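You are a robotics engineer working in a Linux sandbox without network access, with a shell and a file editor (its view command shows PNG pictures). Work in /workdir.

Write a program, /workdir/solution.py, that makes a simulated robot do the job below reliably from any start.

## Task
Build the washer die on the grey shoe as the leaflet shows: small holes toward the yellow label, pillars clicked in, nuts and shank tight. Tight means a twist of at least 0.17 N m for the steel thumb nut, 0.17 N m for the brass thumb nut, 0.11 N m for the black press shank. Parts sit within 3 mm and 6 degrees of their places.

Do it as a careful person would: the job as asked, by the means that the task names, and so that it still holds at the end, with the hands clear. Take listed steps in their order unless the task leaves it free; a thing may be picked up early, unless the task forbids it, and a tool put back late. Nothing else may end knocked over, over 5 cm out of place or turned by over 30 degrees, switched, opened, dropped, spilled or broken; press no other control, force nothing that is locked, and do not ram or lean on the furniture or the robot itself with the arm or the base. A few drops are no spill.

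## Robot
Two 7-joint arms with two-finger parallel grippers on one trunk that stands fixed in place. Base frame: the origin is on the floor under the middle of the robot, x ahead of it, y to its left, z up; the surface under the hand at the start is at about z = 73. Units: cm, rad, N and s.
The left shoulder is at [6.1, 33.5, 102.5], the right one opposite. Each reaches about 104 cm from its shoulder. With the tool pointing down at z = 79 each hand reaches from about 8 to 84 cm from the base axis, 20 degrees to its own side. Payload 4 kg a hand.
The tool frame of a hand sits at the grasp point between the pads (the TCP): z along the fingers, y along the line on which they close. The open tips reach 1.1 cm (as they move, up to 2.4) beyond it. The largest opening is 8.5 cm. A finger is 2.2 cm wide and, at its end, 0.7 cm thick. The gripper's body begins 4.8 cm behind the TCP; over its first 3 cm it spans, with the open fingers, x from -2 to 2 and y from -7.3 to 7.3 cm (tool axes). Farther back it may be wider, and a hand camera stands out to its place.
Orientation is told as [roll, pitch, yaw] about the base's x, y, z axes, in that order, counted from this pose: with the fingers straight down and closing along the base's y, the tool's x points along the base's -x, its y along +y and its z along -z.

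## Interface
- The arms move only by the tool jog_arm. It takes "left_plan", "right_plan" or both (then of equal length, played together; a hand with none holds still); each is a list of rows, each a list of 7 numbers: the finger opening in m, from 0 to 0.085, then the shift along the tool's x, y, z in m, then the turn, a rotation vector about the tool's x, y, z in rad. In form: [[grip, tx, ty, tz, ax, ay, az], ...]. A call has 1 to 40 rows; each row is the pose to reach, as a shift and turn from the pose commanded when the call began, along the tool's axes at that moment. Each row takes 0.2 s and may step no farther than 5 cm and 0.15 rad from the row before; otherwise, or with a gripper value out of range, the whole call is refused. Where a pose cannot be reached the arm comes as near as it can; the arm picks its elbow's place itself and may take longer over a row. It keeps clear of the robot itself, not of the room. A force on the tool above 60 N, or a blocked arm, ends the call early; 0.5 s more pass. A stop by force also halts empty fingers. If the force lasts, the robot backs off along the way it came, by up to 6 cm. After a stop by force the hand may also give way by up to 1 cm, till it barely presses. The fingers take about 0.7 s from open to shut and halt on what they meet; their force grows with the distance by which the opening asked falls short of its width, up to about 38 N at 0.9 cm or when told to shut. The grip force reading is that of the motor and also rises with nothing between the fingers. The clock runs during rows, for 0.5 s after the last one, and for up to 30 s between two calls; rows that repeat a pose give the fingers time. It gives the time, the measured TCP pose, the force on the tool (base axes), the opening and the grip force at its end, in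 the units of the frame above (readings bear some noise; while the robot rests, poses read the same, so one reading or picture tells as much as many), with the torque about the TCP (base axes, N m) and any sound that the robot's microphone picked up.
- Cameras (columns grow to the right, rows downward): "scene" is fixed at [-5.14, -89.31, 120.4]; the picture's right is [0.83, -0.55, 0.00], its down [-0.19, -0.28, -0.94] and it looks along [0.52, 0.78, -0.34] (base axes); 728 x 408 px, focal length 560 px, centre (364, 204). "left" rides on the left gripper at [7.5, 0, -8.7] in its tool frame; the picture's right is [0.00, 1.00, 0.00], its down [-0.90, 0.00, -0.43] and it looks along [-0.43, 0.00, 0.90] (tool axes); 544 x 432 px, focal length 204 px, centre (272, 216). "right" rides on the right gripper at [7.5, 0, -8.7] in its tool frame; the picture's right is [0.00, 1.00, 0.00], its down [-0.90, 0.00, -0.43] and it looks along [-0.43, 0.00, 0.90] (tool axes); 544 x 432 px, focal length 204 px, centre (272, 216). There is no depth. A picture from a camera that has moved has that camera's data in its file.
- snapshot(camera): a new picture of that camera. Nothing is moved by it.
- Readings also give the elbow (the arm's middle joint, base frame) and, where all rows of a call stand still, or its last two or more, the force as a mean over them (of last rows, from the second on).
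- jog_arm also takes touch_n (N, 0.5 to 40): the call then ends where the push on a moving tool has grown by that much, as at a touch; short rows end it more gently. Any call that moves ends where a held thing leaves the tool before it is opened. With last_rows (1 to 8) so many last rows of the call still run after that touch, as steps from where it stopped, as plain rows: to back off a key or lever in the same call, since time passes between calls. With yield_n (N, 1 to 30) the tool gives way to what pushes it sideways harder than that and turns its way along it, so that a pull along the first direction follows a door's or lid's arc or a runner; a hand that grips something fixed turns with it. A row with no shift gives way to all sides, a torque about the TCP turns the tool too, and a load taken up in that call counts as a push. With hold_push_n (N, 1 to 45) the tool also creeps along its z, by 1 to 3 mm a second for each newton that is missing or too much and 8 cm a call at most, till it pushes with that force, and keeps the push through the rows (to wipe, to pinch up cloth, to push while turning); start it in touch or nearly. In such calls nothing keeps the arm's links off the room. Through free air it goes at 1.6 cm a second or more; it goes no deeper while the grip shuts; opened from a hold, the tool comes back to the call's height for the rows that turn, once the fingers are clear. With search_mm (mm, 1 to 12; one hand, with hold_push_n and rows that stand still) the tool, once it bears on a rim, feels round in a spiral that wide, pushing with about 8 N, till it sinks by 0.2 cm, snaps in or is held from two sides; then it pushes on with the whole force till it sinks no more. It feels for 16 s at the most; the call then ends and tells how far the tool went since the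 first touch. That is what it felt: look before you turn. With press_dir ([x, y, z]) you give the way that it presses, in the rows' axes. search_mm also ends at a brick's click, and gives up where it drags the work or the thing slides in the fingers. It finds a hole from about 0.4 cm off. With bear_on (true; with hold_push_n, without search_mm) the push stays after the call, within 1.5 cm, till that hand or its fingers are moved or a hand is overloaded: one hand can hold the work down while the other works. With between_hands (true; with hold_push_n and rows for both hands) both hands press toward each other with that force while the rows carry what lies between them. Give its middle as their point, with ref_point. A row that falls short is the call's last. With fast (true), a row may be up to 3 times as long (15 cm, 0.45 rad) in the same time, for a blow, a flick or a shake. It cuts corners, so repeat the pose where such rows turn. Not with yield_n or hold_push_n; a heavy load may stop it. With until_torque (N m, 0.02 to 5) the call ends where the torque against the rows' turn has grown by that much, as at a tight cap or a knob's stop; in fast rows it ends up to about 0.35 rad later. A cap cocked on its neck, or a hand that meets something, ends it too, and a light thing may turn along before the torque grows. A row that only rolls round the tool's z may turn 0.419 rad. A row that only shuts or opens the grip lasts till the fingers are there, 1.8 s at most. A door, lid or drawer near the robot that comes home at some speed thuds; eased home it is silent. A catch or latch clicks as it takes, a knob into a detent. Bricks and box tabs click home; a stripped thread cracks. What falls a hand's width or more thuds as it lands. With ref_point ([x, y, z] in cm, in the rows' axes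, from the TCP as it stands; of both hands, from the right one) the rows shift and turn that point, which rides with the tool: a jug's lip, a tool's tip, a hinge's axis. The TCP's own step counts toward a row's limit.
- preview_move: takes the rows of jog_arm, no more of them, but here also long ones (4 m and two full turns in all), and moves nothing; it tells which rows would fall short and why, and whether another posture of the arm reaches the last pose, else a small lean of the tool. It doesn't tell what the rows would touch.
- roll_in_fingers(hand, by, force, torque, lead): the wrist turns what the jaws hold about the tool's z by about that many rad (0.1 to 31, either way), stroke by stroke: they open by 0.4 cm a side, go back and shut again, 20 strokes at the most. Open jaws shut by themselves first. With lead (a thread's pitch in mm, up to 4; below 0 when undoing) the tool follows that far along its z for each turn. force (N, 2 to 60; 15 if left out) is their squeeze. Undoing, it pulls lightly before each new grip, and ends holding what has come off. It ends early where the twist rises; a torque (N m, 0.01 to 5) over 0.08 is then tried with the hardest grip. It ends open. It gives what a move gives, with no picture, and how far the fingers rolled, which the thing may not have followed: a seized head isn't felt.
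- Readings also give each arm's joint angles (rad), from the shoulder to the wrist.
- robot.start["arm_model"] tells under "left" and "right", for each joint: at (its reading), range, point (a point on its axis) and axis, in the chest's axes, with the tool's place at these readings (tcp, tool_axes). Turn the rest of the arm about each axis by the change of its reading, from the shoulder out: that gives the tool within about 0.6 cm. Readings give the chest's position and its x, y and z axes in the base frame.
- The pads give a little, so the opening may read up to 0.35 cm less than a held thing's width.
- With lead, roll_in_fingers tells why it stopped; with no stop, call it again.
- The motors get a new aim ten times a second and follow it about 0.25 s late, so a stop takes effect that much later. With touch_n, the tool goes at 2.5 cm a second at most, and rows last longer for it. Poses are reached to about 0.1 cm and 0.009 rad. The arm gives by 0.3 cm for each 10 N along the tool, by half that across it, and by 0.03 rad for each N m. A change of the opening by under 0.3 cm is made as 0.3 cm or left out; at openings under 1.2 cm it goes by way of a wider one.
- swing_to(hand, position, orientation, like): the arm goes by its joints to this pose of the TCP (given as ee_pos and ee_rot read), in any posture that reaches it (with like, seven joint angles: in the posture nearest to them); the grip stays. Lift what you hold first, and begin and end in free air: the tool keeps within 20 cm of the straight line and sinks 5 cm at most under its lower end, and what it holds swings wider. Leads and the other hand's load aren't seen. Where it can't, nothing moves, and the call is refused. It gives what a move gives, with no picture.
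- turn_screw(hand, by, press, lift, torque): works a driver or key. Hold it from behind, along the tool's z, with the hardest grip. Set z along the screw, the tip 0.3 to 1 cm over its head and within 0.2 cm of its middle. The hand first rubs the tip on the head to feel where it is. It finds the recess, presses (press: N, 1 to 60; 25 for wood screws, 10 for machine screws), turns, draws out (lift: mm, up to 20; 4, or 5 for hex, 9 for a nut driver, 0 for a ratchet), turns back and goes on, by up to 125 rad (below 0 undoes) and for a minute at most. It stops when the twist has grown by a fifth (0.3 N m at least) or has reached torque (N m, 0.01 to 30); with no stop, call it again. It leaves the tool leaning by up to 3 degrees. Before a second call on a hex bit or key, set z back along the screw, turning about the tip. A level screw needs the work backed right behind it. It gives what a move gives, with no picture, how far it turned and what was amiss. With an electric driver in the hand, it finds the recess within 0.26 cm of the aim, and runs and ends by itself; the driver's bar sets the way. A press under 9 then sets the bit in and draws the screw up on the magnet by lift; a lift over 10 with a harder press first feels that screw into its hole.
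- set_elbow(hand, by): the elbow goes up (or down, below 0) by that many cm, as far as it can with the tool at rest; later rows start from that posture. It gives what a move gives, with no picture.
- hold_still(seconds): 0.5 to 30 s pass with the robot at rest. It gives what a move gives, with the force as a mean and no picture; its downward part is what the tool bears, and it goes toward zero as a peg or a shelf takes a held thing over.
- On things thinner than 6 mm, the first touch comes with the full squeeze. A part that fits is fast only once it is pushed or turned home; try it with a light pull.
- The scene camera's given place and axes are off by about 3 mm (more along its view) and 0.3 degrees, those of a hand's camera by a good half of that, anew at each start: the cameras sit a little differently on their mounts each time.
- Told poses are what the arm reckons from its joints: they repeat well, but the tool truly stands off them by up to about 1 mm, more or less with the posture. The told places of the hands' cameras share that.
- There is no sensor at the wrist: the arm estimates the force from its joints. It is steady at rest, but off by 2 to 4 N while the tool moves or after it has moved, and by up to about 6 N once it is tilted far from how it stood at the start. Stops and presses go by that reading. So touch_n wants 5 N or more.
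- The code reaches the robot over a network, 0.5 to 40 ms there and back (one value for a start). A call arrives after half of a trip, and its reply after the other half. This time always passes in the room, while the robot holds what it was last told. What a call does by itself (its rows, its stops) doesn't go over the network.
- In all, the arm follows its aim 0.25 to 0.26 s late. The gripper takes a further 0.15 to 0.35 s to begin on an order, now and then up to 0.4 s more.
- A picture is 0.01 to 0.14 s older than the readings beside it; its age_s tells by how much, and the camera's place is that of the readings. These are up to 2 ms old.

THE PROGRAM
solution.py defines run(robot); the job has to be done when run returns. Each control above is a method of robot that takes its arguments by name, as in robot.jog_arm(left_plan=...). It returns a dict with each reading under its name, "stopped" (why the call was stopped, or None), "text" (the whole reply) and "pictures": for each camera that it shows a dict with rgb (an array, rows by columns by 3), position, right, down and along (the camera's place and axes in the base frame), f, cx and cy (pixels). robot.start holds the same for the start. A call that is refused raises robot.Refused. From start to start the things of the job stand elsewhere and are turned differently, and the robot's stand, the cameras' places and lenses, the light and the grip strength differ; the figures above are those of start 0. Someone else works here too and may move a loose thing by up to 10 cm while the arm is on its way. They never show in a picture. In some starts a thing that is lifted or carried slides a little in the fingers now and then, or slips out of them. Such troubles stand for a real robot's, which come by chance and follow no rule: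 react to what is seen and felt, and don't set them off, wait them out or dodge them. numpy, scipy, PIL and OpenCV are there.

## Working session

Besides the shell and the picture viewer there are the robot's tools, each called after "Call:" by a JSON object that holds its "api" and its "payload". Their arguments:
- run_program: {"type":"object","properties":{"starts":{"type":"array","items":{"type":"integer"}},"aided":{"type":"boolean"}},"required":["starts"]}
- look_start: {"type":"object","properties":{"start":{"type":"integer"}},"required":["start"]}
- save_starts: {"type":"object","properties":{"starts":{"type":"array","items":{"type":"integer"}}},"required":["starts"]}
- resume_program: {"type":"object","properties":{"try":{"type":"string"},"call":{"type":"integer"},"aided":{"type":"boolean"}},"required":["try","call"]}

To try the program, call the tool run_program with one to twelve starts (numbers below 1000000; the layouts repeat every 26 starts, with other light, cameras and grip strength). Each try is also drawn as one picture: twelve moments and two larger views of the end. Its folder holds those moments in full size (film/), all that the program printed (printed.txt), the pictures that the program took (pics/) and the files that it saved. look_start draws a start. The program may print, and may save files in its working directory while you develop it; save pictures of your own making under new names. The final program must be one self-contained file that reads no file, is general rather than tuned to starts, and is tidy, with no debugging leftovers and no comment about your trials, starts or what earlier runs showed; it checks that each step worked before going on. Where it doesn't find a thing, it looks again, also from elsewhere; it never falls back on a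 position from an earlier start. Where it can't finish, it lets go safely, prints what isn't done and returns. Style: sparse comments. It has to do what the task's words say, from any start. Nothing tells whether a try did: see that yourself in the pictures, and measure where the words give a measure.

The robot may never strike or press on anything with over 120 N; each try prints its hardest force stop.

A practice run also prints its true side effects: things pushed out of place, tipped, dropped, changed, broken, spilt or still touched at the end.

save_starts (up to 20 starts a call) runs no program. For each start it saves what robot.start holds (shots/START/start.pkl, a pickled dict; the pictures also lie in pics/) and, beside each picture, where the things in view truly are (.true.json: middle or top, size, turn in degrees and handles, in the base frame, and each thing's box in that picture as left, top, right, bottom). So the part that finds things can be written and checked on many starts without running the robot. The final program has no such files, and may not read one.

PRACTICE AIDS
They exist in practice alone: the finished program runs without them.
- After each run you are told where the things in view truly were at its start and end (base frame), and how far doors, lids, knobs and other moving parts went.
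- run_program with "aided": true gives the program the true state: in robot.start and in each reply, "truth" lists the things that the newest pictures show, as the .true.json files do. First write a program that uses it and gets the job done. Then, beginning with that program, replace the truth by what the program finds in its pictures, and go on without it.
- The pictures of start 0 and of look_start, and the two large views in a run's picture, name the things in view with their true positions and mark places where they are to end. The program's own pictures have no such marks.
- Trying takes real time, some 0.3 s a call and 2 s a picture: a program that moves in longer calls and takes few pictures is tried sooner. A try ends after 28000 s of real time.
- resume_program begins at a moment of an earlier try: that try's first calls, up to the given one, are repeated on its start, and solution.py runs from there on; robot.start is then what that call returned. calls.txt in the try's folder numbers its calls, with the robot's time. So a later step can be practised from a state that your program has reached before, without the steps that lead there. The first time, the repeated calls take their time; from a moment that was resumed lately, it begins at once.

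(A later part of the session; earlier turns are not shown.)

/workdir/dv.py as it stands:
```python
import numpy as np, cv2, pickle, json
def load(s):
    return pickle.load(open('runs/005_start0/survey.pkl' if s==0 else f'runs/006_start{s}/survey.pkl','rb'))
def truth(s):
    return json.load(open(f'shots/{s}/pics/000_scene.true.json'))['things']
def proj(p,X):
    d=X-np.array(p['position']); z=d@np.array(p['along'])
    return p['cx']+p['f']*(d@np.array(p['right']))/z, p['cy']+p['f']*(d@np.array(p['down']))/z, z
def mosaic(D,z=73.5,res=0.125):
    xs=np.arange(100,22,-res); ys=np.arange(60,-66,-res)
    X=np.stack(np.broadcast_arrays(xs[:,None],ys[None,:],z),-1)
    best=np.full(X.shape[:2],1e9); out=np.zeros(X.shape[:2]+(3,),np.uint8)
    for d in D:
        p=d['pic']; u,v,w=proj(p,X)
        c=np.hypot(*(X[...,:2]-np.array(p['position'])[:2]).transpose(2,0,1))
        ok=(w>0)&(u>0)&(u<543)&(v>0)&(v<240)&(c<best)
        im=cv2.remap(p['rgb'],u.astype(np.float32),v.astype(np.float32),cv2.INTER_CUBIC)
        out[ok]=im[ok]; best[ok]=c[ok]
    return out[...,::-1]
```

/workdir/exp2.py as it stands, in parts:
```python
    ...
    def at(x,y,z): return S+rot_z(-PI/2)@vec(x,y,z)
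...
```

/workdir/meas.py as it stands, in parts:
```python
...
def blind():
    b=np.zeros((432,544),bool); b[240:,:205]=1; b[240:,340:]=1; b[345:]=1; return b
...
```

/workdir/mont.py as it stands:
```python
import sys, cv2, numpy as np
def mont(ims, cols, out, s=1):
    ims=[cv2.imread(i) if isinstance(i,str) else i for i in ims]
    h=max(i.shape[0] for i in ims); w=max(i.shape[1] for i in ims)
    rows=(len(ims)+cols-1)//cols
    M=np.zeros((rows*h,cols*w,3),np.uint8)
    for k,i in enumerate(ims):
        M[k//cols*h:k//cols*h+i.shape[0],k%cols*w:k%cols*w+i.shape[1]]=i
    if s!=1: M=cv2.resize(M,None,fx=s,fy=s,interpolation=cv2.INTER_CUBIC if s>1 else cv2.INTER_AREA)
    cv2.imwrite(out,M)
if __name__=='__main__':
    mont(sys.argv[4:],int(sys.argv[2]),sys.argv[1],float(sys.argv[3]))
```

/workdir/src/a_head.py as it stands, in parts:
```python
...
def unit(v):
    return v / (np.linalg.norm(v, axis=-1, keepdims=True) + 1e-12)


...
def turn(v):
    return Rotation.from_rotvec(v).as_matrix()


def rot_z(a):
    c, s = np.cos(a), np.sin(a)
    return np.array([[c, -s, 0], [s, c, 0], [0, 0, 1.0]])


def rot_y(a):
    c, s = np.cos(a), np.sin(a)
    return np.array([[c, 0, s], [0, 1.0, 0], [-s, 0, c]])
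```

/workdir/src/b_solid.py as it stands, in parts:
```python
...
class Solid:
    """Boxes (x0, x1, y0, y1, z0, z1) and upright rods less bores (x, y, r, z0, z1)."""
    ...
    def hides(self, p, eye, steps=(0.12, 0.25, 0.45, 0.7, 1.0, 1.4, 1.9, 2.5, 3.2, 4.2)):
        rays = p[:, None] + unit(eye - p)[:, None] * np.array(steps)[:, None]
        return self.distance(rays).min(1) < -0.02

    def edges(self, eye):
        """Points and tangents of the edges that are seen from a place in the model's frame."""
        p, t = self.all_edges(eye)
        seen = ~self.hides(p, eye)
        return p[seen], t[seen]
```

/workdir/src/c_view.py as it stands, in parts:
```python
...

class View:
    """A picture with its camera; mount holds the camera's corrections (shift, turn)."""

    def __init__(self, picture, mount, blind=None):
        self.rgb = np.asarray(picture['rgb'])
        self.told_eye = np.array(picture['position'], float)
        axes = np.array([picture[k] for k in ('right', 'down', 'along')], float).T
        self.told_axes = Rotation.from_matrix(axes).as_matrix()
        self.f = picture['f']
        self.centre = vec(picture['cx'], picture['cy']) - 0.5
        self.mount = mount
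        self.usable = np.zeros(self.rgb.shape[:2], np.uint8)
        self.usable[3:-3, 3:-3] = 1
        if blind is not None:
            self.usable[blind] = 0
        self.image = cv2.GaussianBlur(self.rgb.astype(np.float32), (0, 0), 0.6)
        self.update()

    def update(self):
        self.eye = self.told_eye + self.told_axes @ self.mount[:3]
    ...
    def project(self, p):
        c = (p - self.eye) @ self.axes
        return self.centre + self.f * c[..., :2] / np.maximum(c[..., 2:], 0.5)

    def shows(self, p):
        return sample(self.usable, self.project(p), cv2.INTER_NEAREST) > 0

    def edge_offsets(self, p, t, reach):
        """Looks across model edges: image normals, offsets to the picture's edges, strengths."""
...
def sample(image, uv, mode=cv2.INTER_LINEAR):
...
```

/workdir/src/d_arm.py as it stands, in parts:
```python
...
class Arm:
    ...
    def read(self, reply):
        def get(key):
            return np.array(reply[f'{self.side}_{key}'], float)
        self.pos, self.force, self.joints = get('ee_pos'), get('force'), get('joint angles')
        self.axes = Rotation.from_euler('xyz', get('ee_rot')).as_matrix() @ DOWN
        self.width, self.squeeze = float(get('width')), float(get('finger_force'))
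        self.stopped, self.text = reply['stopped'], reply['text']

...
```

```bash
cd /workdir; d=$(ls -d runs/* | tail -1); grep -E "PICK|PUT|\{|refus|stopped" $d/log.txt | cut -c1-420
```

```text
PICK die
    #5 l jog_a {'touch_n': 6} [31.58 13.83 75.15] F [0.2 0.6 0.8] w 6.92 0.1 
PUT die seat z 77.36 first 80.36
    #11 l jog_a {'touch_n': 6} [57.21 -0.99 77.37] F [ 0.7  1.3 -1.6] w 5.4 37.2 stopped in row 15 (left hand): touch
PICK Lring
    #21 r jog_a {'touch_n': 6} [ 65.67 -40.89  77.91] F [ 2.5 -0.6 -1.7] w 4.0 0.0 stopped in row 1 (right hand): touch
PUT Lring seat z 78.82 first 79.42
    #27 r jog_a {'touch_n': 6} [58.12 -1.01 78.59] F [ 2.4 -0.2  1.7] w 0.0 28.4 
PICK Sring
    #36 r jog_a {'touch_n': 6} [ 70.1  -50.38  76.05] F [ 2.6 -0.5 -0.3] w 3.0 0.0 
PUT Sring seat z 78.86 first 79.46
    #43 r jog_a {'touch_n': 6} [55.77 -0.99 79.35] F [1.5 1.3 1.1] w 1.57 37.7 stopped in row 5 (right hand): touch
    #44 r jog_a {'hold_push_n': 10, 'search_mm': 4} [55.64 -0.75 78.83] F [ 2.7 -1.1  7.2] w 1.57 37.9 the right tool went since the first touch: [-0.14, 0.2, -0.39]
PICK blue
    #54 l jog_a {'touch_n': 6} [56.37 26.67 75.13] F [ 1.  -0.2  1.5] w 6.89 0.1 
PUT blue seat z 78.56 first 80.36
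    #60 l jog_a {'touch_n': 6} [57.26 -0.97 79.2 ] F [1.5 0.4 2. ] w 0.0 28.2 stopped in row 9 (left hand): touch
    #61 l jog_a {'hold_push_n': 10, 'search_mm': 4} [57.57 -0.58 78.8 ] F [ 6.  -1.2  9.5] w 0.0 28.1 the left tool went since the first touch: [0.27, 0.44, -0.38]
    #62 l jog_a {'touch_n': 8} [57.57 -0.58 78.8 ] F [ 4.1  0.3 15.5] w 0.0 27.9 
PICK nut
    #72 r jog_a {'touch_n': 6} [ 51.92 -19.22  76.63] F [ 1.9 -0.3  0.8] w 3.95 0.0 
PUT nut seat z 80.08 first 80.88
    #78 r jog_a {'touch_n': 6} [57.18 -5.01 80.89] F [ 1.4 -1.2  0.5] w 2.35 38.1 stopped in row 4 (right hand): touch
    #79 r jog_a {'hold_push_n': 10, 'search_mm': 4} [57.19 -4.95 80.72] F [2.8 0.5 7.5] w 2.32 38.1 the right tool went since the first touch: [0.01, 0.05, -0.17]
    #80 r roll_ {'by': 25, 'lead': 1.5, 'torque': 0.25} [57.25 -4.96 80.48] F [ 2.6 -0.6  1.6] w 3.53 0.1 fingers rolled: 16.93 | strokes: 6
    #81 r roll_ {'by': 25, 'lead': 1.5, 'torque': 0.25} [57.18 -4.95 80.25] F [0.6 1.4 0.4] w 3.53 0.0 fingers rolled: 15.708 | strokes: 6
PICK pillar
    #90 r jog_a {'touch_n': 6} [ 69.98 -19.96  83.32] F [ 1.2 -0.5  1.1] w 3.25 0.0 
PUT pillar seat z 82.81 first 84.61
    #96 r jog_a {'touch_n': 6} [57.23 -9.   83.18] F [ 2.3  1.  -0.8] w 1.6 37.6 stopped in row 10 (right hand): touch
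    #97 r jog_a {'hold_push_n': 10, 'search_mm': 4} [57.05 -9.09 83.04] F [2.8 0.  6.9] w 1.57 37.6 the right tool went since the first touch: [-0.17, -0.08, -0.12]
    #98 r jog_a {'touch_n': 8} [57.1  -9.07 83.03] F [ 1.6  0.3 12.2] w 1.57 38.1 
    #99 r jog_a {'hold_push_n': 20} [57.18 -8.98 83.01] F [ 0.4 -0.2 18.6] w 1.57 37.9 
    #100 r jog_a {'hold_push_n': 40} [57.18 -8.8  79.02] F [-1.5 -1.4 23.6] w 1.57 37.9 heard: snap
PICK pillar
    #108 r jog_a {'touch_n': 6} [ 70.   -24.91  83.29] F [1.2 1.1 0.3] w 3.08 0.1 
PUT pillar seat z 82.81 first 84.61
    #114 r jog_a {'touch_n': 6} [57.18  7.01 83.11] F [2.9 1.8 0.7] w 1.6 38.0 stopped in row 10 (right hand): touch
    #115 r jog_a {'hold_push_n': 10, 'search_mm': 4} [57.22  7.09 83.  ] F [-0.1 -2.8  6.3] w 1.57 37.5 the right tool went since the first touch: [0.0, 0.08, -0.12]
    #116 r jog_a {'hold_push_n': 20} [57.19  7.04 82.79] F [-4.2 -5.8 19.5] w 1.57 37.4 heard: snap
    #117 r jog_a {'hold_push_n': 40} [57.18  7.62 78.77] F [-7.2 -2.9 26.3] w 1.57 37.7 
```

```bash
cd /workdir
python3 - <<'E'
exec(open('meas.py').read())
from mont import mont
ims=[]
for s,c in [(0,(79.5,-24,74)),(1,(47.5,-33,74)),(6,(42.5,-31.3,74)),(8,(49.5,-36.5,74)),(10,(77.5,-34,75)),(9,(71,-45,74))]:
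    V=[View(d['pic'],np.zeros(6),blind()) for d in load(s)]
    c=vec(*c); vs=[v for v in V if v.shows(c+vec([3,0,0],[-3,0,0],[0,3,0],[0,-3,0])).all()]
    vs.sort(key=lambda v:np.linalg.norm(v.eye-c))
    for v in vs[:2]:
        xs=np.arange(c[0]+3.5,c[0]-3.5,-.025); ys=np.arange(c[1]+3.5,c[1]-3.5,-.025)
        X=np.stack(np.broadcast_arrays(xs[:,None],ys[None,:],c[2]),-1)
        im=sample(v.rgb,v.project(X),cv2.INTER_CUBIC)[...,::-1].copy(); im=np.clip((im/255.)**0.7*280,0,255).astype(np.uint8)
        for i in range(0,im.shape[0],40):
            for j in range(0,im.shape[1],40): cv2.circle(im,(j,i),1,(0,255,255),-1)
        ims.append(im)
mont(ims,6,'v/a.png')
E
```

```text
(no output)
```

View /workdir/v/a.png

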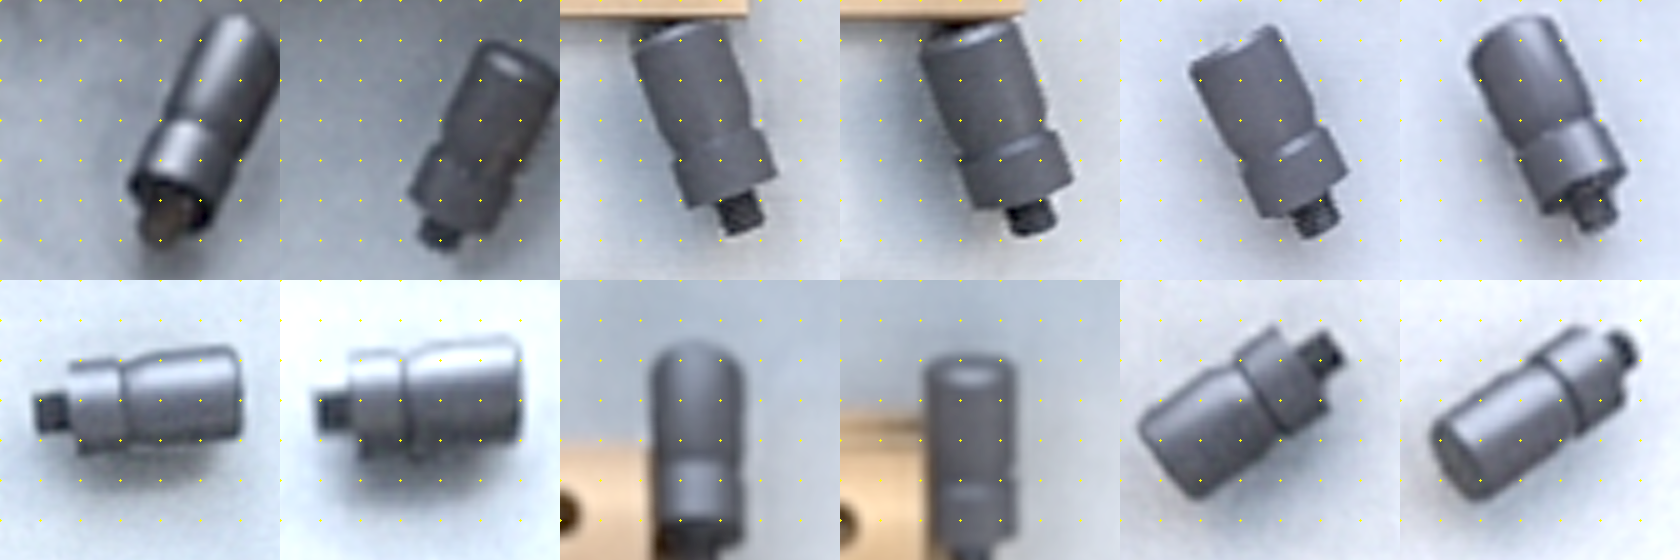

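```bash
cd /workdir
cat > src/e_kinds.py <<'E'
# ---------------------------------------------------------------- the things

class Kind:
    """hold is the height over the part's foot at which the finger tips take it from above."""

    def __init__(self, name, solid, colour, count=1, hold=None, two_ended=False):
        self.name, self.solid, self.colour, self.count = name, solid, colour, count
        self.hold, self.two_ended = hold, two_ended
        self.round = len(solid.boxes) == 0
        self.height = solid.rods[:, 4].max() if self.round else solid.boxes[0, 5]

    def width(self, low, high):
        if not self.round:
            return 2 * self.solid.boxes[0, 3]
        return 2 * max(r for _, _, r, z0, z1 in self.solid.rods if z1 > low and z0 < high)


def turned(*steps, bore=0):
    """A turned part from (radius, top) steps."""
    tops = [0] + [top for _, top in steps]
    rods = [(0, 0, r, z0, z1) for (r, z1), z0 in zip(steps, tops)]
    return Solid(rods=rods, bores=[(0, 0, bore, 0, tops[-1])] if bore else (), pitch=0.2)


def plate(length, thick, holes, rods=()):
    return Solid([(-length / 2, length / 2, -2.7, 2.7, 0, thick)], rods, [(*h, 0, thick) for h in holes])


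def pair(x, *rest):
    return [(x, 0, *rest), (-x, 0, *rest)]


STUD_X, PILLAR_X, LARGE_Y, SMALL_Y = 4.0, 8.0, 0.9, -1.4
RACK_Y, RACK_TOP = 8.82, 2.7

SHOE = Kind('shoe', Solid([(-10.5, 10.5, -4.5, 4.5, 0, 2.2), (10.5, 12.85, -1.15, 1.15, 0, 0.5),
                           (-12.85, -10.5, -1.15, 1.15, 0, 0.5)],
                          pair(STUD_X, 0.39, 2.2, 5.2) + pair(11.7, 0.45, 0.5, 1.0),
                          pair(PILLAR_X, 0.85, 0.6, 2.2)), 'grey')
BOARD = Kind('board', Solid([(-13.5, 13.5, -11, 11, 0, 0.9), (-12.15, 12.15, 7.06, 10.58, 0.9, RACK_TOP)],
                            [(x, 2.55, 0.73, 0.9, RACK_TOP) for x in (-10, -4)],
                            [(x, RACK_Y, r, 0.9, RACK_TOP) for x, r in
                             ((-10.5, 0.85), (-5.5, 0.85), (-0.5, 0.62), (4.5, 0.93), (10, 0.62))], 0.35), 'wood')
DIE = Kind('die plate', plate(10.4, 1.2, pair(STUD_X, 0.44) + [(0, LARGE_Y, 1.28), (0, SMALL_Y, 0.85)]),
           'grey', hold=0.2)
STRIPPER = Kind('stripper plate', plate(10.4, 1.0, pair(STUD_X, 0.44) + [(0, LARGE_Y, 0.98), (0, SMALL_Y, 0.49)]),
                'blue', hold=0.2)
SPACER = Kind('spacer plate', plate(10.4, 0.8, pair(STUD_X, 0.44) + [(0, LARGE_Y, 1.3), (0, -1.46, 0.85)]),
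              'green', hold=0.18)
HOLDER = Kind('punch plate', plate(20, 1.2, pair(PILLAR_X, 1.19) + [(0, LARGE_Y, 0.93), (0, SMALL_Y, 0.63)],
                                   pair(STUD_X, 0.39, 1.2, 4.2)), 'grey', hold=0.2)
TOP = Kind('top plate', plate(20, 1.2, pair(PILLAR_X, 1.19) + pair(STUD_X, 0.44) + [(0, 0, 0.62)]), 'red', hold=0.2)
LARGE_RING = Kind('large die ring', turned((1.25, 1.2), bore=0.89), 'black', hold=0.6, two_ended=True)
SMALL_RING = Kind('small die ring', turned((0.8, 1.2), bore=0.4), 'black', hold=0.6, two_ended=True)
STEEL_NUT = Kind('steel thumb nut', turned((1.2, 1.4), bore=0.44), 'grey', 2, 0.3, True)
BRASS_NUT = Kind('brass thumb nut', turned((1.2, 1.4), bore=0.44), 'yellow', 2, 0.3, True)
PILLAR = Kind('guide pillar', turned((0.8, 10)), 'grey', 2, 7.0, True)
SPRING = Kind('die spring', turned(*[(1.27, z) for z in (0.8, 1.6, 2.4, 3.2, 3.9)], bore=0.92), 'yellow', 2, 1.4, True)
BUSH = Kind('guide bush', turned((1.48, 0.45), (1.14, 3.93), bore=0.85), 'yellow', 2, 1.6)
LARGE_PUNCH = Kind('large punch', turned((0.9, 4.45), (1.2, 4.85)), 'grey', hold=3.2)
SMALL_PUNCH = Kind('small punch', turned((0.4, 2.0), (0.6, 4.45), (0.75, 4.85)), 'grey', hold=3.2)
SHANK = Kind('press shank', turned((0.5, 0.9), (1.2, 2.25), (1.2, 5.2)), 'black', hold=3.0)

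PLATES = (DIE, STRIPPER, SPACER, HOLDER, TOP)
ROUNDS = (LARGE_RING, SMALL_RING, STEEL_NUT, BRASS_NUT, SPRING, BUSH, LARGE_PUNCH, SMALL_PUNCH, SHANK, PILLAR)


class Thing:
    """A kind at a pose: R holds its axes as columns, t is the middle of its foot."""

    def __init__(self, kind, R, t):
        self.kind, self.solid, self.R, self.t = kind, kind.solid, np.array(R), np.array(t, float)
        self.score = 0.0

    def world(self, p):
        return p @ self.R.T + self.t

    def local(self, p):
        return (p - self.t) @ self.R

    def distance(self, p, hollow=True):
        return self.solid.distance(self.local(p), hollow)

    def copy(self, kind=None):
        return Thing(kind or self.kind, self.R, self.t)

    @property
    def middle(self):
        return self.world(self.solid.middle)

    @property
    def yaw(self):
        return np.arctan2(self.R[1, 0], self.R[0, 0])

    @property
    def tilt(self):
        return np.arccos(np.clip(self.R[2, 2], -1, 1))

    def __repr__(self):  #DBG
        return f'<{self.kind.name} {self.middle.round(2)} tilt {np.degrees(self.tilt):.0f} yaw {np.degrees(self.yaw):.1f} s {self.score:.2f}>'  #DBG


E
cat > src/f_fit.py <<'E'
# ---------------------------------------------------------------- fitting

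def nearest_views(views, p, count):
    seeing = [v for v in views if v.shows(p[None])[0]]
    return sorted(seeing, key=lambda v: np.linalg.norm(v.eye - p))[:count]


def seen_edges(thing, view, others=()):
    p, t = thing.solid.edges(thing.local(view.eye))
    p, t = thing.world(p), t @ thing.R.T
    keep = view.shows(p)
    way = unit(view.eye - thing.middle)
    for other in others:
        off = other.middle - thing.middle
        if np.linalg.norm(off - way * max(0, off @ way)) < thing.solid.radius + other.solid.radius:
            keep[keep] = ~other.solid.hides(other.local(p[keep]), other.local(view.eye))
    return p[keep], t[keep]


def edge_rows(view, p, t, reach):
    """Per edge point: the change of its picture offset per cm of shift, the offset, the weight."""
    normal, offset, strength = view.edge_offsets(p, t, reach)
    c = (p - view.eye) @ view.axes
    rate = np.c_[normal, -(normal * c[:, :2]).sum(1) / c[:, 2]] * view.f / c[:, 2:]
    return rate @ view.axes.T, offset, strength


def robust_step(J, r, w, prior, moved, scale):
    step = np.zeros(J.shape[1])
    for _ in range(4):
        weights = w / (1 + ((r - J @ step) / scale) ** 2)
        step = np.linalg.solve(J.T @ (J * weights[:, None]) + np.diag(prior ** -2.0),
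                               J.T @ (weights * r) - moved / prior ** 2)
    return step


def fit(thing, views, others=(), reaches=(3, 2, 1.5), shift=(1, 1, 0.3), spin=(0.003, 0.003, 1), frame=np.eye(3)):
    """Moves the thing onto the pictures' edges; shift and spin say how freely, in frame's axes."""
    prior, moved = np.r_[shift, spin], np.zeros(6)
    for reach in reaches:
        middle, rows = thing.middle, []
        for view in views:
            p, t = seen_edges(thing, view, others)
            if len(p) > 3:
                rate, offset, strength = edge_rows(view, p, t, reach)
                rows.append(np.c_[rate @ frame, np.cross(p - middle, rate) @ frame, offset, strength])
        if not rows:
            break
        rows = np.vstack(rows)
        step = robust_step(rows[:, :6], rows[:, 6], rows[:, 7], prior, moved, 0.3 * reach)
        moved += step
        thing.R = turn(frame @ step[3:]) @ thing.R
        thing.t = middle + frame @ step[:3] - thing.R @ thing.solid.middle
    return thing


def agreement(thing, views, others=()):
    """From 0 to 1: how much of the thing's outline lies on picture edges that run its way."""
    total = count = 0.0
    for view in views:
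        p, t = seen_edges(thing, view, others)
        if len(p) > 3:
            uv = view.project(p)
            d = view.project(p + 0.02 * t) - uv
            length = np.hypot(*d.T) + 1e-9
            field = sample(view.field(), uv)
            match = (field[:, 0] * (d[:, 1] ** 2 - d[:, 0] ** 2) - field[:, 1] * 2 * d[:, 0] * d[:, 1]) / length ** 2
            total, count = total + (match * length).sum(), count + length.sum()
    return total / count if count else 0.0


def calibrate(things, views, mounts):
    """Fits the cameras' mounts together with things that lie flat on the table."""
    n = 3 * len(things)
    prior = np.r_[np.ones(n), np.tile([0.2, 0.2, 0.25, 0.004, 0.004, 0.004], len(mounts))]
    for reach in (3, 2.5, 2, 1.5):
        blocks = []
        for view, (i, thing) in itertools.product(views, enumerate(things)):
            if np.linalg.norm(view.eye - thing.middle) > 40:
                continue
            p, t = seen_edges(thing, view)
            if len(p) < 10:
                continue
            rate, offset, strength = edge_rows(view, p, t, reach)
            block = np.zeros((len(p), len(prior) + 2))
            block[:, 3 * i:3 * i + 3] = np.c_[rate[:, :2], np.cross(p - thing.t, rate)[:, 2]]
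            k = n + 6 * [m is view.mount for m in mounts].index(True)
            block[:, k:k + 6] = -np.c_[rate @ view.told_axes, np.cross(p - view.eye, rate) @ view.axes]
            block[:, -2:] = np.c_[offset, strength * 0.2]
            blocks.append(block)
        rows = np.vstack(blocks)
        step = robust_step(rows[:, :-2], rows[:, -2], rows[:, -1], prior, np.r_[np.zeros(n), np.ravel(mounts)],
                           0.3 * reach)
        for thing, (x, y, a) in zip(things, step[:n].reshape(-1, 3)):
            thing.t, thing.R = thing.t + (x, y, 0), rot_z(a) @ thing.R
        for mount, change in zip(mounts, step[n:].reshape(-1, 6)):
            mount += change
        for view in views:
            view.update()


E
python3 - <<'E'
s=open('src/c_view.py').read()
s=s.replace('''        self.update()

    def update''','''        self._field = None
        self.update()

    def field(self):
        if self._field is None:
            self._field = edge_directions(self.image, EDGE_FLOOR)
        return self._field

    def update''')
s=s.replace('''class View:''','''EDGE_FLOOR = 4.0


def edge_directions(image, floor):
    """Per pixel the doubled angle of the colour gradient, as a vector that saturates at length 1."""
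    gx, gy = (cv2.Sobel(image, cv2.CV_32F, *d, scale=0.125) for d in ((1, 0), (0, 1)))
    mean = np.full((1, 3), 1 / 3, np.float32)
    xx, yy, xy = (cv2.transform(g, mean) for g in (gx * gx, gy * gy, gx * gy))
    total = xx + yy + np.float32(floor ** 2)
    return cv2.merge([(xx - yy) / total, 2 * xy / total])


class View:''')
open('src/c_view.py','w').write(s)
E
cat > src/g_find.py <<'E'
# ---------------------------------------------------------------- finding

CELL = 0.125


class Plan:
    """The pictures' edges, laid together on level planes over a rectangle of the table."""

    def __init__(self, views, low, high):
        self.views, self.low = views, np.array(low, float)
        self.size = np.ceil((np.array(high) - low) / CELL / 2).astype(int) * 2
        self.planes = {}

    def plane(self, z):
        if z not in self.planes:
            total = np.zeros((*self.size[::-1], 2), np.float32)
            weight = np.full(self.size[::-1], 0.03, np.float32)
            for v in self.views:
                h = v.eye[2] - z
                i0, i1 = (np.clip((v.eye[:2] + s * h - self.low) / CELL, 0, self.size).astype(int) for s in (-1, 1))
                if (i1 - i0).min() < 4:
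                    continue
                corner = vec(*(self.low + i0 * CELL), z) - v.eye
                K = np.array([[v.f, 0, v.centre[0]], [0, v.f, v.centre[1]], [0, 0, 1]])
                H = K @ v.axes.T @ np.c_[[CELL, 0, 0], [0, CELL, 0], corner]
                image, usable = (cv2.warpPerspective(a, H, (i1 - i0).tolist(), flags=mode | cv2.WARP_INVERSE_MAP)
                                 for a, mode in ((v.image, cv2.INTER_LINEAR), (v.usable, cv2.INTER_NEAREST)))
                x, y = (corner[k] + np.arange(i1[k] - i0[k]) * CELL for k in (0, 1))
                w = np.outer(np.exp(-2.5 * (y / h) ** 2), np.exp(-2.5 * (x / h) ** 2)).astype(np.float32) * usable
                window = np.s_[i0[1]:i1[1], i0[0]:i1[0]]
                total[window] += edge_directions(image, EDGE_FLOOR * min(1.0, CELL * v.f / h)) * w[..., None]
                weight[window] += w
            self.planes[z] = total / weight[..., None]
        return self.planes[z]

    def matches(self, kind, attitudes, supports, count):
        """The best places for a kind's outline as seen from above."""
        solid = kind.solid
        scale = 1 if solid.radius < 2 or len(attitudes) == 1 else 2
        cell = CELL * scale
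        half = int(solid.radius / cell) + 3
        best = np.full(self.size[::-1] // scale, -1.0, np.float32)
        which, poses = np.zeros(best.shape, int), []
        for R in attitudes:
            p, t = solid.edges(500 * R[2])
            p, t = (p - solid.middle) @ R.T, t @ R.T
            heights = ((solid.points - solid.middle) @ R.T)[:, 2]
            level = kind.height - solid.middle[2] if not kind.round else heights.max() * abs(R[2, 2])
            near = np.abs(p[:, 2] - level) < (1.3 if abs(R[2, 2]) < 0.5 else 0.25)
            p, t = p[near], t[near]
            weights = np.c_[t[:, 1] ** 2 - t[:, 0] ** 2, -2 * t[:, 0] * t[:, 1]] / (t[:, :2] ** 2).sum()
            kernel = np.zeros((2 * half + 1, 2 * half + 1, 2), np.float32)
            i = np.round(p[:, :2] / cell).astype(int) + half
            np.add.at(kernel, (i[:, 1], i[:, 0]), weights)
            kernel = cv2.GaussianBlur(kernel, (0, 0), 0.5)
            for support in supports:
                z = support - heights.min()
                field = self.plane(round(round((z + level - TABLE - 1.25) / 0.9) * 0.9 + TABLE + 1.25, 2))
                if scale > 1:
                    field = cv2.resize(field, None, fx=0.5, fy=0.5, interpolation=cv2.INTER_AREA)
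                score = sum(cv2.filter2D(field[..., k], -1, kernel[..., k], borderType=cv2.BORDER_CONSTANT)
                            for k in (0, 1))
                which[score > best] = len(poses)
                best = np.maximum(best, score)
                poses.append((R, z))
        peaks = np.argwhere((best == ndimage.maximum_filter(best, int(2.0 / cell))) & (best > 0.1))
        found = []
        for j, i in sorted(peaks, key=lambda k: -best[k[0], k[1]])[:count]:
            R, z = poses[which[j, i]]
            middle = vec(*(self.low + (vec(i, j) + (scale - 1) / 4) * cell), z)
            found.append(Thing(kind, R, middle - R @ solid.middle))
            found[-1].score = best[j, i]
        return found


def flat(step, span=PI):
    return [rot_z(a) for a in np.arange(0, span - 1e-6, np.radians(step))]


def lying(kind):
    return [R @ rot_y(PI / 2) for R in flat(15, PI if kind.two_ended else 2 * PI)]


E
cat > t1.py <<'E'
import sys
for f in ['a_head','b_solid','c_view','e_kinds','f_fit','g_find','z_dbg']: exec(open(f'/workdir/src/{f}.py').read())
from dv import load,truth
def blind():
    b=np.zeros((432,544),bool); b[240:,:205]=1; b[240:,340:]=1; b[345:]=1; return b
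NM={'steel die plate':DIE,'small die ring':SMALL_RING,'large die ring':LARGE_RING,'blue stripper plate':STRIPPER,'long punch plate':HOLDER,'green spacer plate':SPACER,'red top plate':TOP,'small round punch':SMALL_PUNCH,'large round punch':LARGE_PUNCH,'yellow die spring':SPRING,'brass guide bush':BUSH,'steel thumb nut':STEEL_NUT,'brass thumb nut':BRASS_NUT,'guide pillar':PILLAR}
if __name__=='__main__':
  for s in map(int,sys.argv[1:]):
    M={'left':np.zeros(6),'right':np.zeros(6)}; V=[View(d['pic'],M[d['side']],blind()) for d in load(s)]
    T=truth(s); t0=time.time(); P=Plan(V,(24,-64),(100,60)); print('START',s)
    for k,att,sup in [(SHOE,flat(3),[73]),(BOARD,flat(3,2*PI),[73]),(DIE,flat(5),[73]),(TOP,flat(3),[73])]+[(k,[np.eye(3)],[73,73.9]) for k in (LARGE_RING,SMALL_RING,STEEL_NUT,SPRING,BUSH,LARGE_PUNCH,SMALL_PUNCH)]+[(SHANK,lying(SHANK),[73,73.9]),(SPRING,lying(SPRING),[73,73.9])]:
        c=P.matches(k,att,sup,7 if k.round else 4)
        def nm(x):
            m=[t['name'].split()[0][:3]+t['name'].split()[-1][:3] for t in T if np.linalg.norm(x.middle[:2]-t['centre'][:2])<.6]
            return m[0] if m else '%d,%d'%tuple(x.middle[:2])
        print('  ',k.name,' '.join(f'{nm(x)}:{x.score:.2f}' for x in c),f'[{time.time()-t0:.1f}s]')
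E
python3 t1.py 0 8
```

```text
START 0
   shoe 57,0:0.48 54,-33:0.26 57,-4:0.25 57,-2:0.23 [1.9s]
   board 61,-30:0.41 56,-30:0.30 61,-33:0.23 65,-30:0.23 [4.5s]
   die plate stepla:0.51 grepla:0.47 blupla:0.40 45,26:0.30 [5.1s]
   top plate redpla:0.63 lonpla:0.60 52,-27:0.33 45,34:0.30 [6.1s]
   large die ring 68,36:0.70 68,20:0.70 45,22:0.69 44,38:0.67 branut:0.67 larrin:0.65 stenut:0.59 [6.2s]
   small die ring 67,28:0.74 smarin:0.69 redpla:0.68 70,-34:0.65 70,-30:0.62 57,-9:0.61 32,15:0.61 [6.3s]
   steel thumb nut branut:0.77 68,36:0.72 45,38:0.69 68,20:0.68 stenut:0.68 45,22:0.67 59,-21:0.66 [6.4s]
   die spring yelspr:0.73 yelspr:0.72 brabus:0.58 brabus:0.54 larpun:0.51 80,0:0.34 78,-25:0.30 [7.1s]
   guide bush yelspr:0.76 brabus:0.73 yelspr:0.73 brabus:0.69 larpun:0.51 79,0:0.37 94,17:0.36 [7.2s]
   large punch larpun:0.63 yelspr:0.46 brabus:0.40 65,-40:0.37 79,0:0.36 yelspr:0.35 78,-25:0.34 [7.5s]
   small punch smapun:0.61 94,-4:0.60 92,15:0.47 brabus:0.46 92,18:0.46 73,-62:0.44 79,0:0.43 [7.7s]
   press shank 69,-42:0.35 68,-41:0.34 68,-34:0.33 69,36:0.33 66,-42:0.32 68,36:0.32 44,22:0.32 [8.5s]
   die spring 77,4:0.39 67,-31:0.39 77,21:0.39 67,-34:0.38 49,-37:0.36 50,-5:0.36 49,-34:0.36 [8.9s]
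START 8
   shoe 62,0:0.48 68,25:0.37 redpla:0.37 68,22:0.28 [1.4s]
   board 66,-30:0.46 stenut:0.34 70,-30:0.27 40,-51:0.23 [4.8s]
   die plate blupla:0.51 grepla:0.48 redpla:0.34 stepla:0.33 [5.8s]
   top plate redpla:0.72 lonpla:0.54 67,29:0.35 68,21:0.34 [7.5s]
   large die ring 67,33:0.74 68,17:0.72 branut:0.69 43,-13:0.68 79,-5:0.66 76,32:0.64 stenut:0.62 [7.7s]
   small die ring 75,-30:0.78 75,-40:0.74 75,-35:0.71 redpla:0.68 62,-9:0.67 62,7:0.67 79,-5:0.62 [7.8s]
   steel thumb nut branut:0.77 79,-5:0.76 stenut:0.74 43,-13:0.74 76,32:0.65 67,33:0.65 68,17:0.63 [8.0s]
   die spring yelspr:0.75 yelspr:0.75 brabus:0.54 larpun:0.46 brabus:0.46 78,-5:0.35 branut:0.35 [8.9s]
   guide bush yelspr:0.76 yelspr:0.75 brabus:0.69 brabus:0.57 larpun:0.52 branut:0.42 78,-5:0.37 [9.0s]
   large punch yelspr:0.54 larpun:0.49 73,-12:0.39 branut:0.38 98,-2:0.34 67,-49:0.34 77,-4:0.32 [9.5s]
   small punch yelspr:0.52 84,-44:0.47 76,-34:0.47 94,-34:0.46 75,-46:0.45 90,-11:0.45 51,26:0.44 [9.7s]
   press shank 74,-42:0.39 70,17:0.38 66,34:0.37 73,-41:0.35 76,-41:0.35 73,-34:0.35 67,17:0.35 [11.0s]
   die spring 49,-37:0.46 72,-29:0.42 71,-35:0.41 71,-32:0.41 71,-37:0.40 53,-36:0.39 74,-37:0.38 [11.6s]
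```

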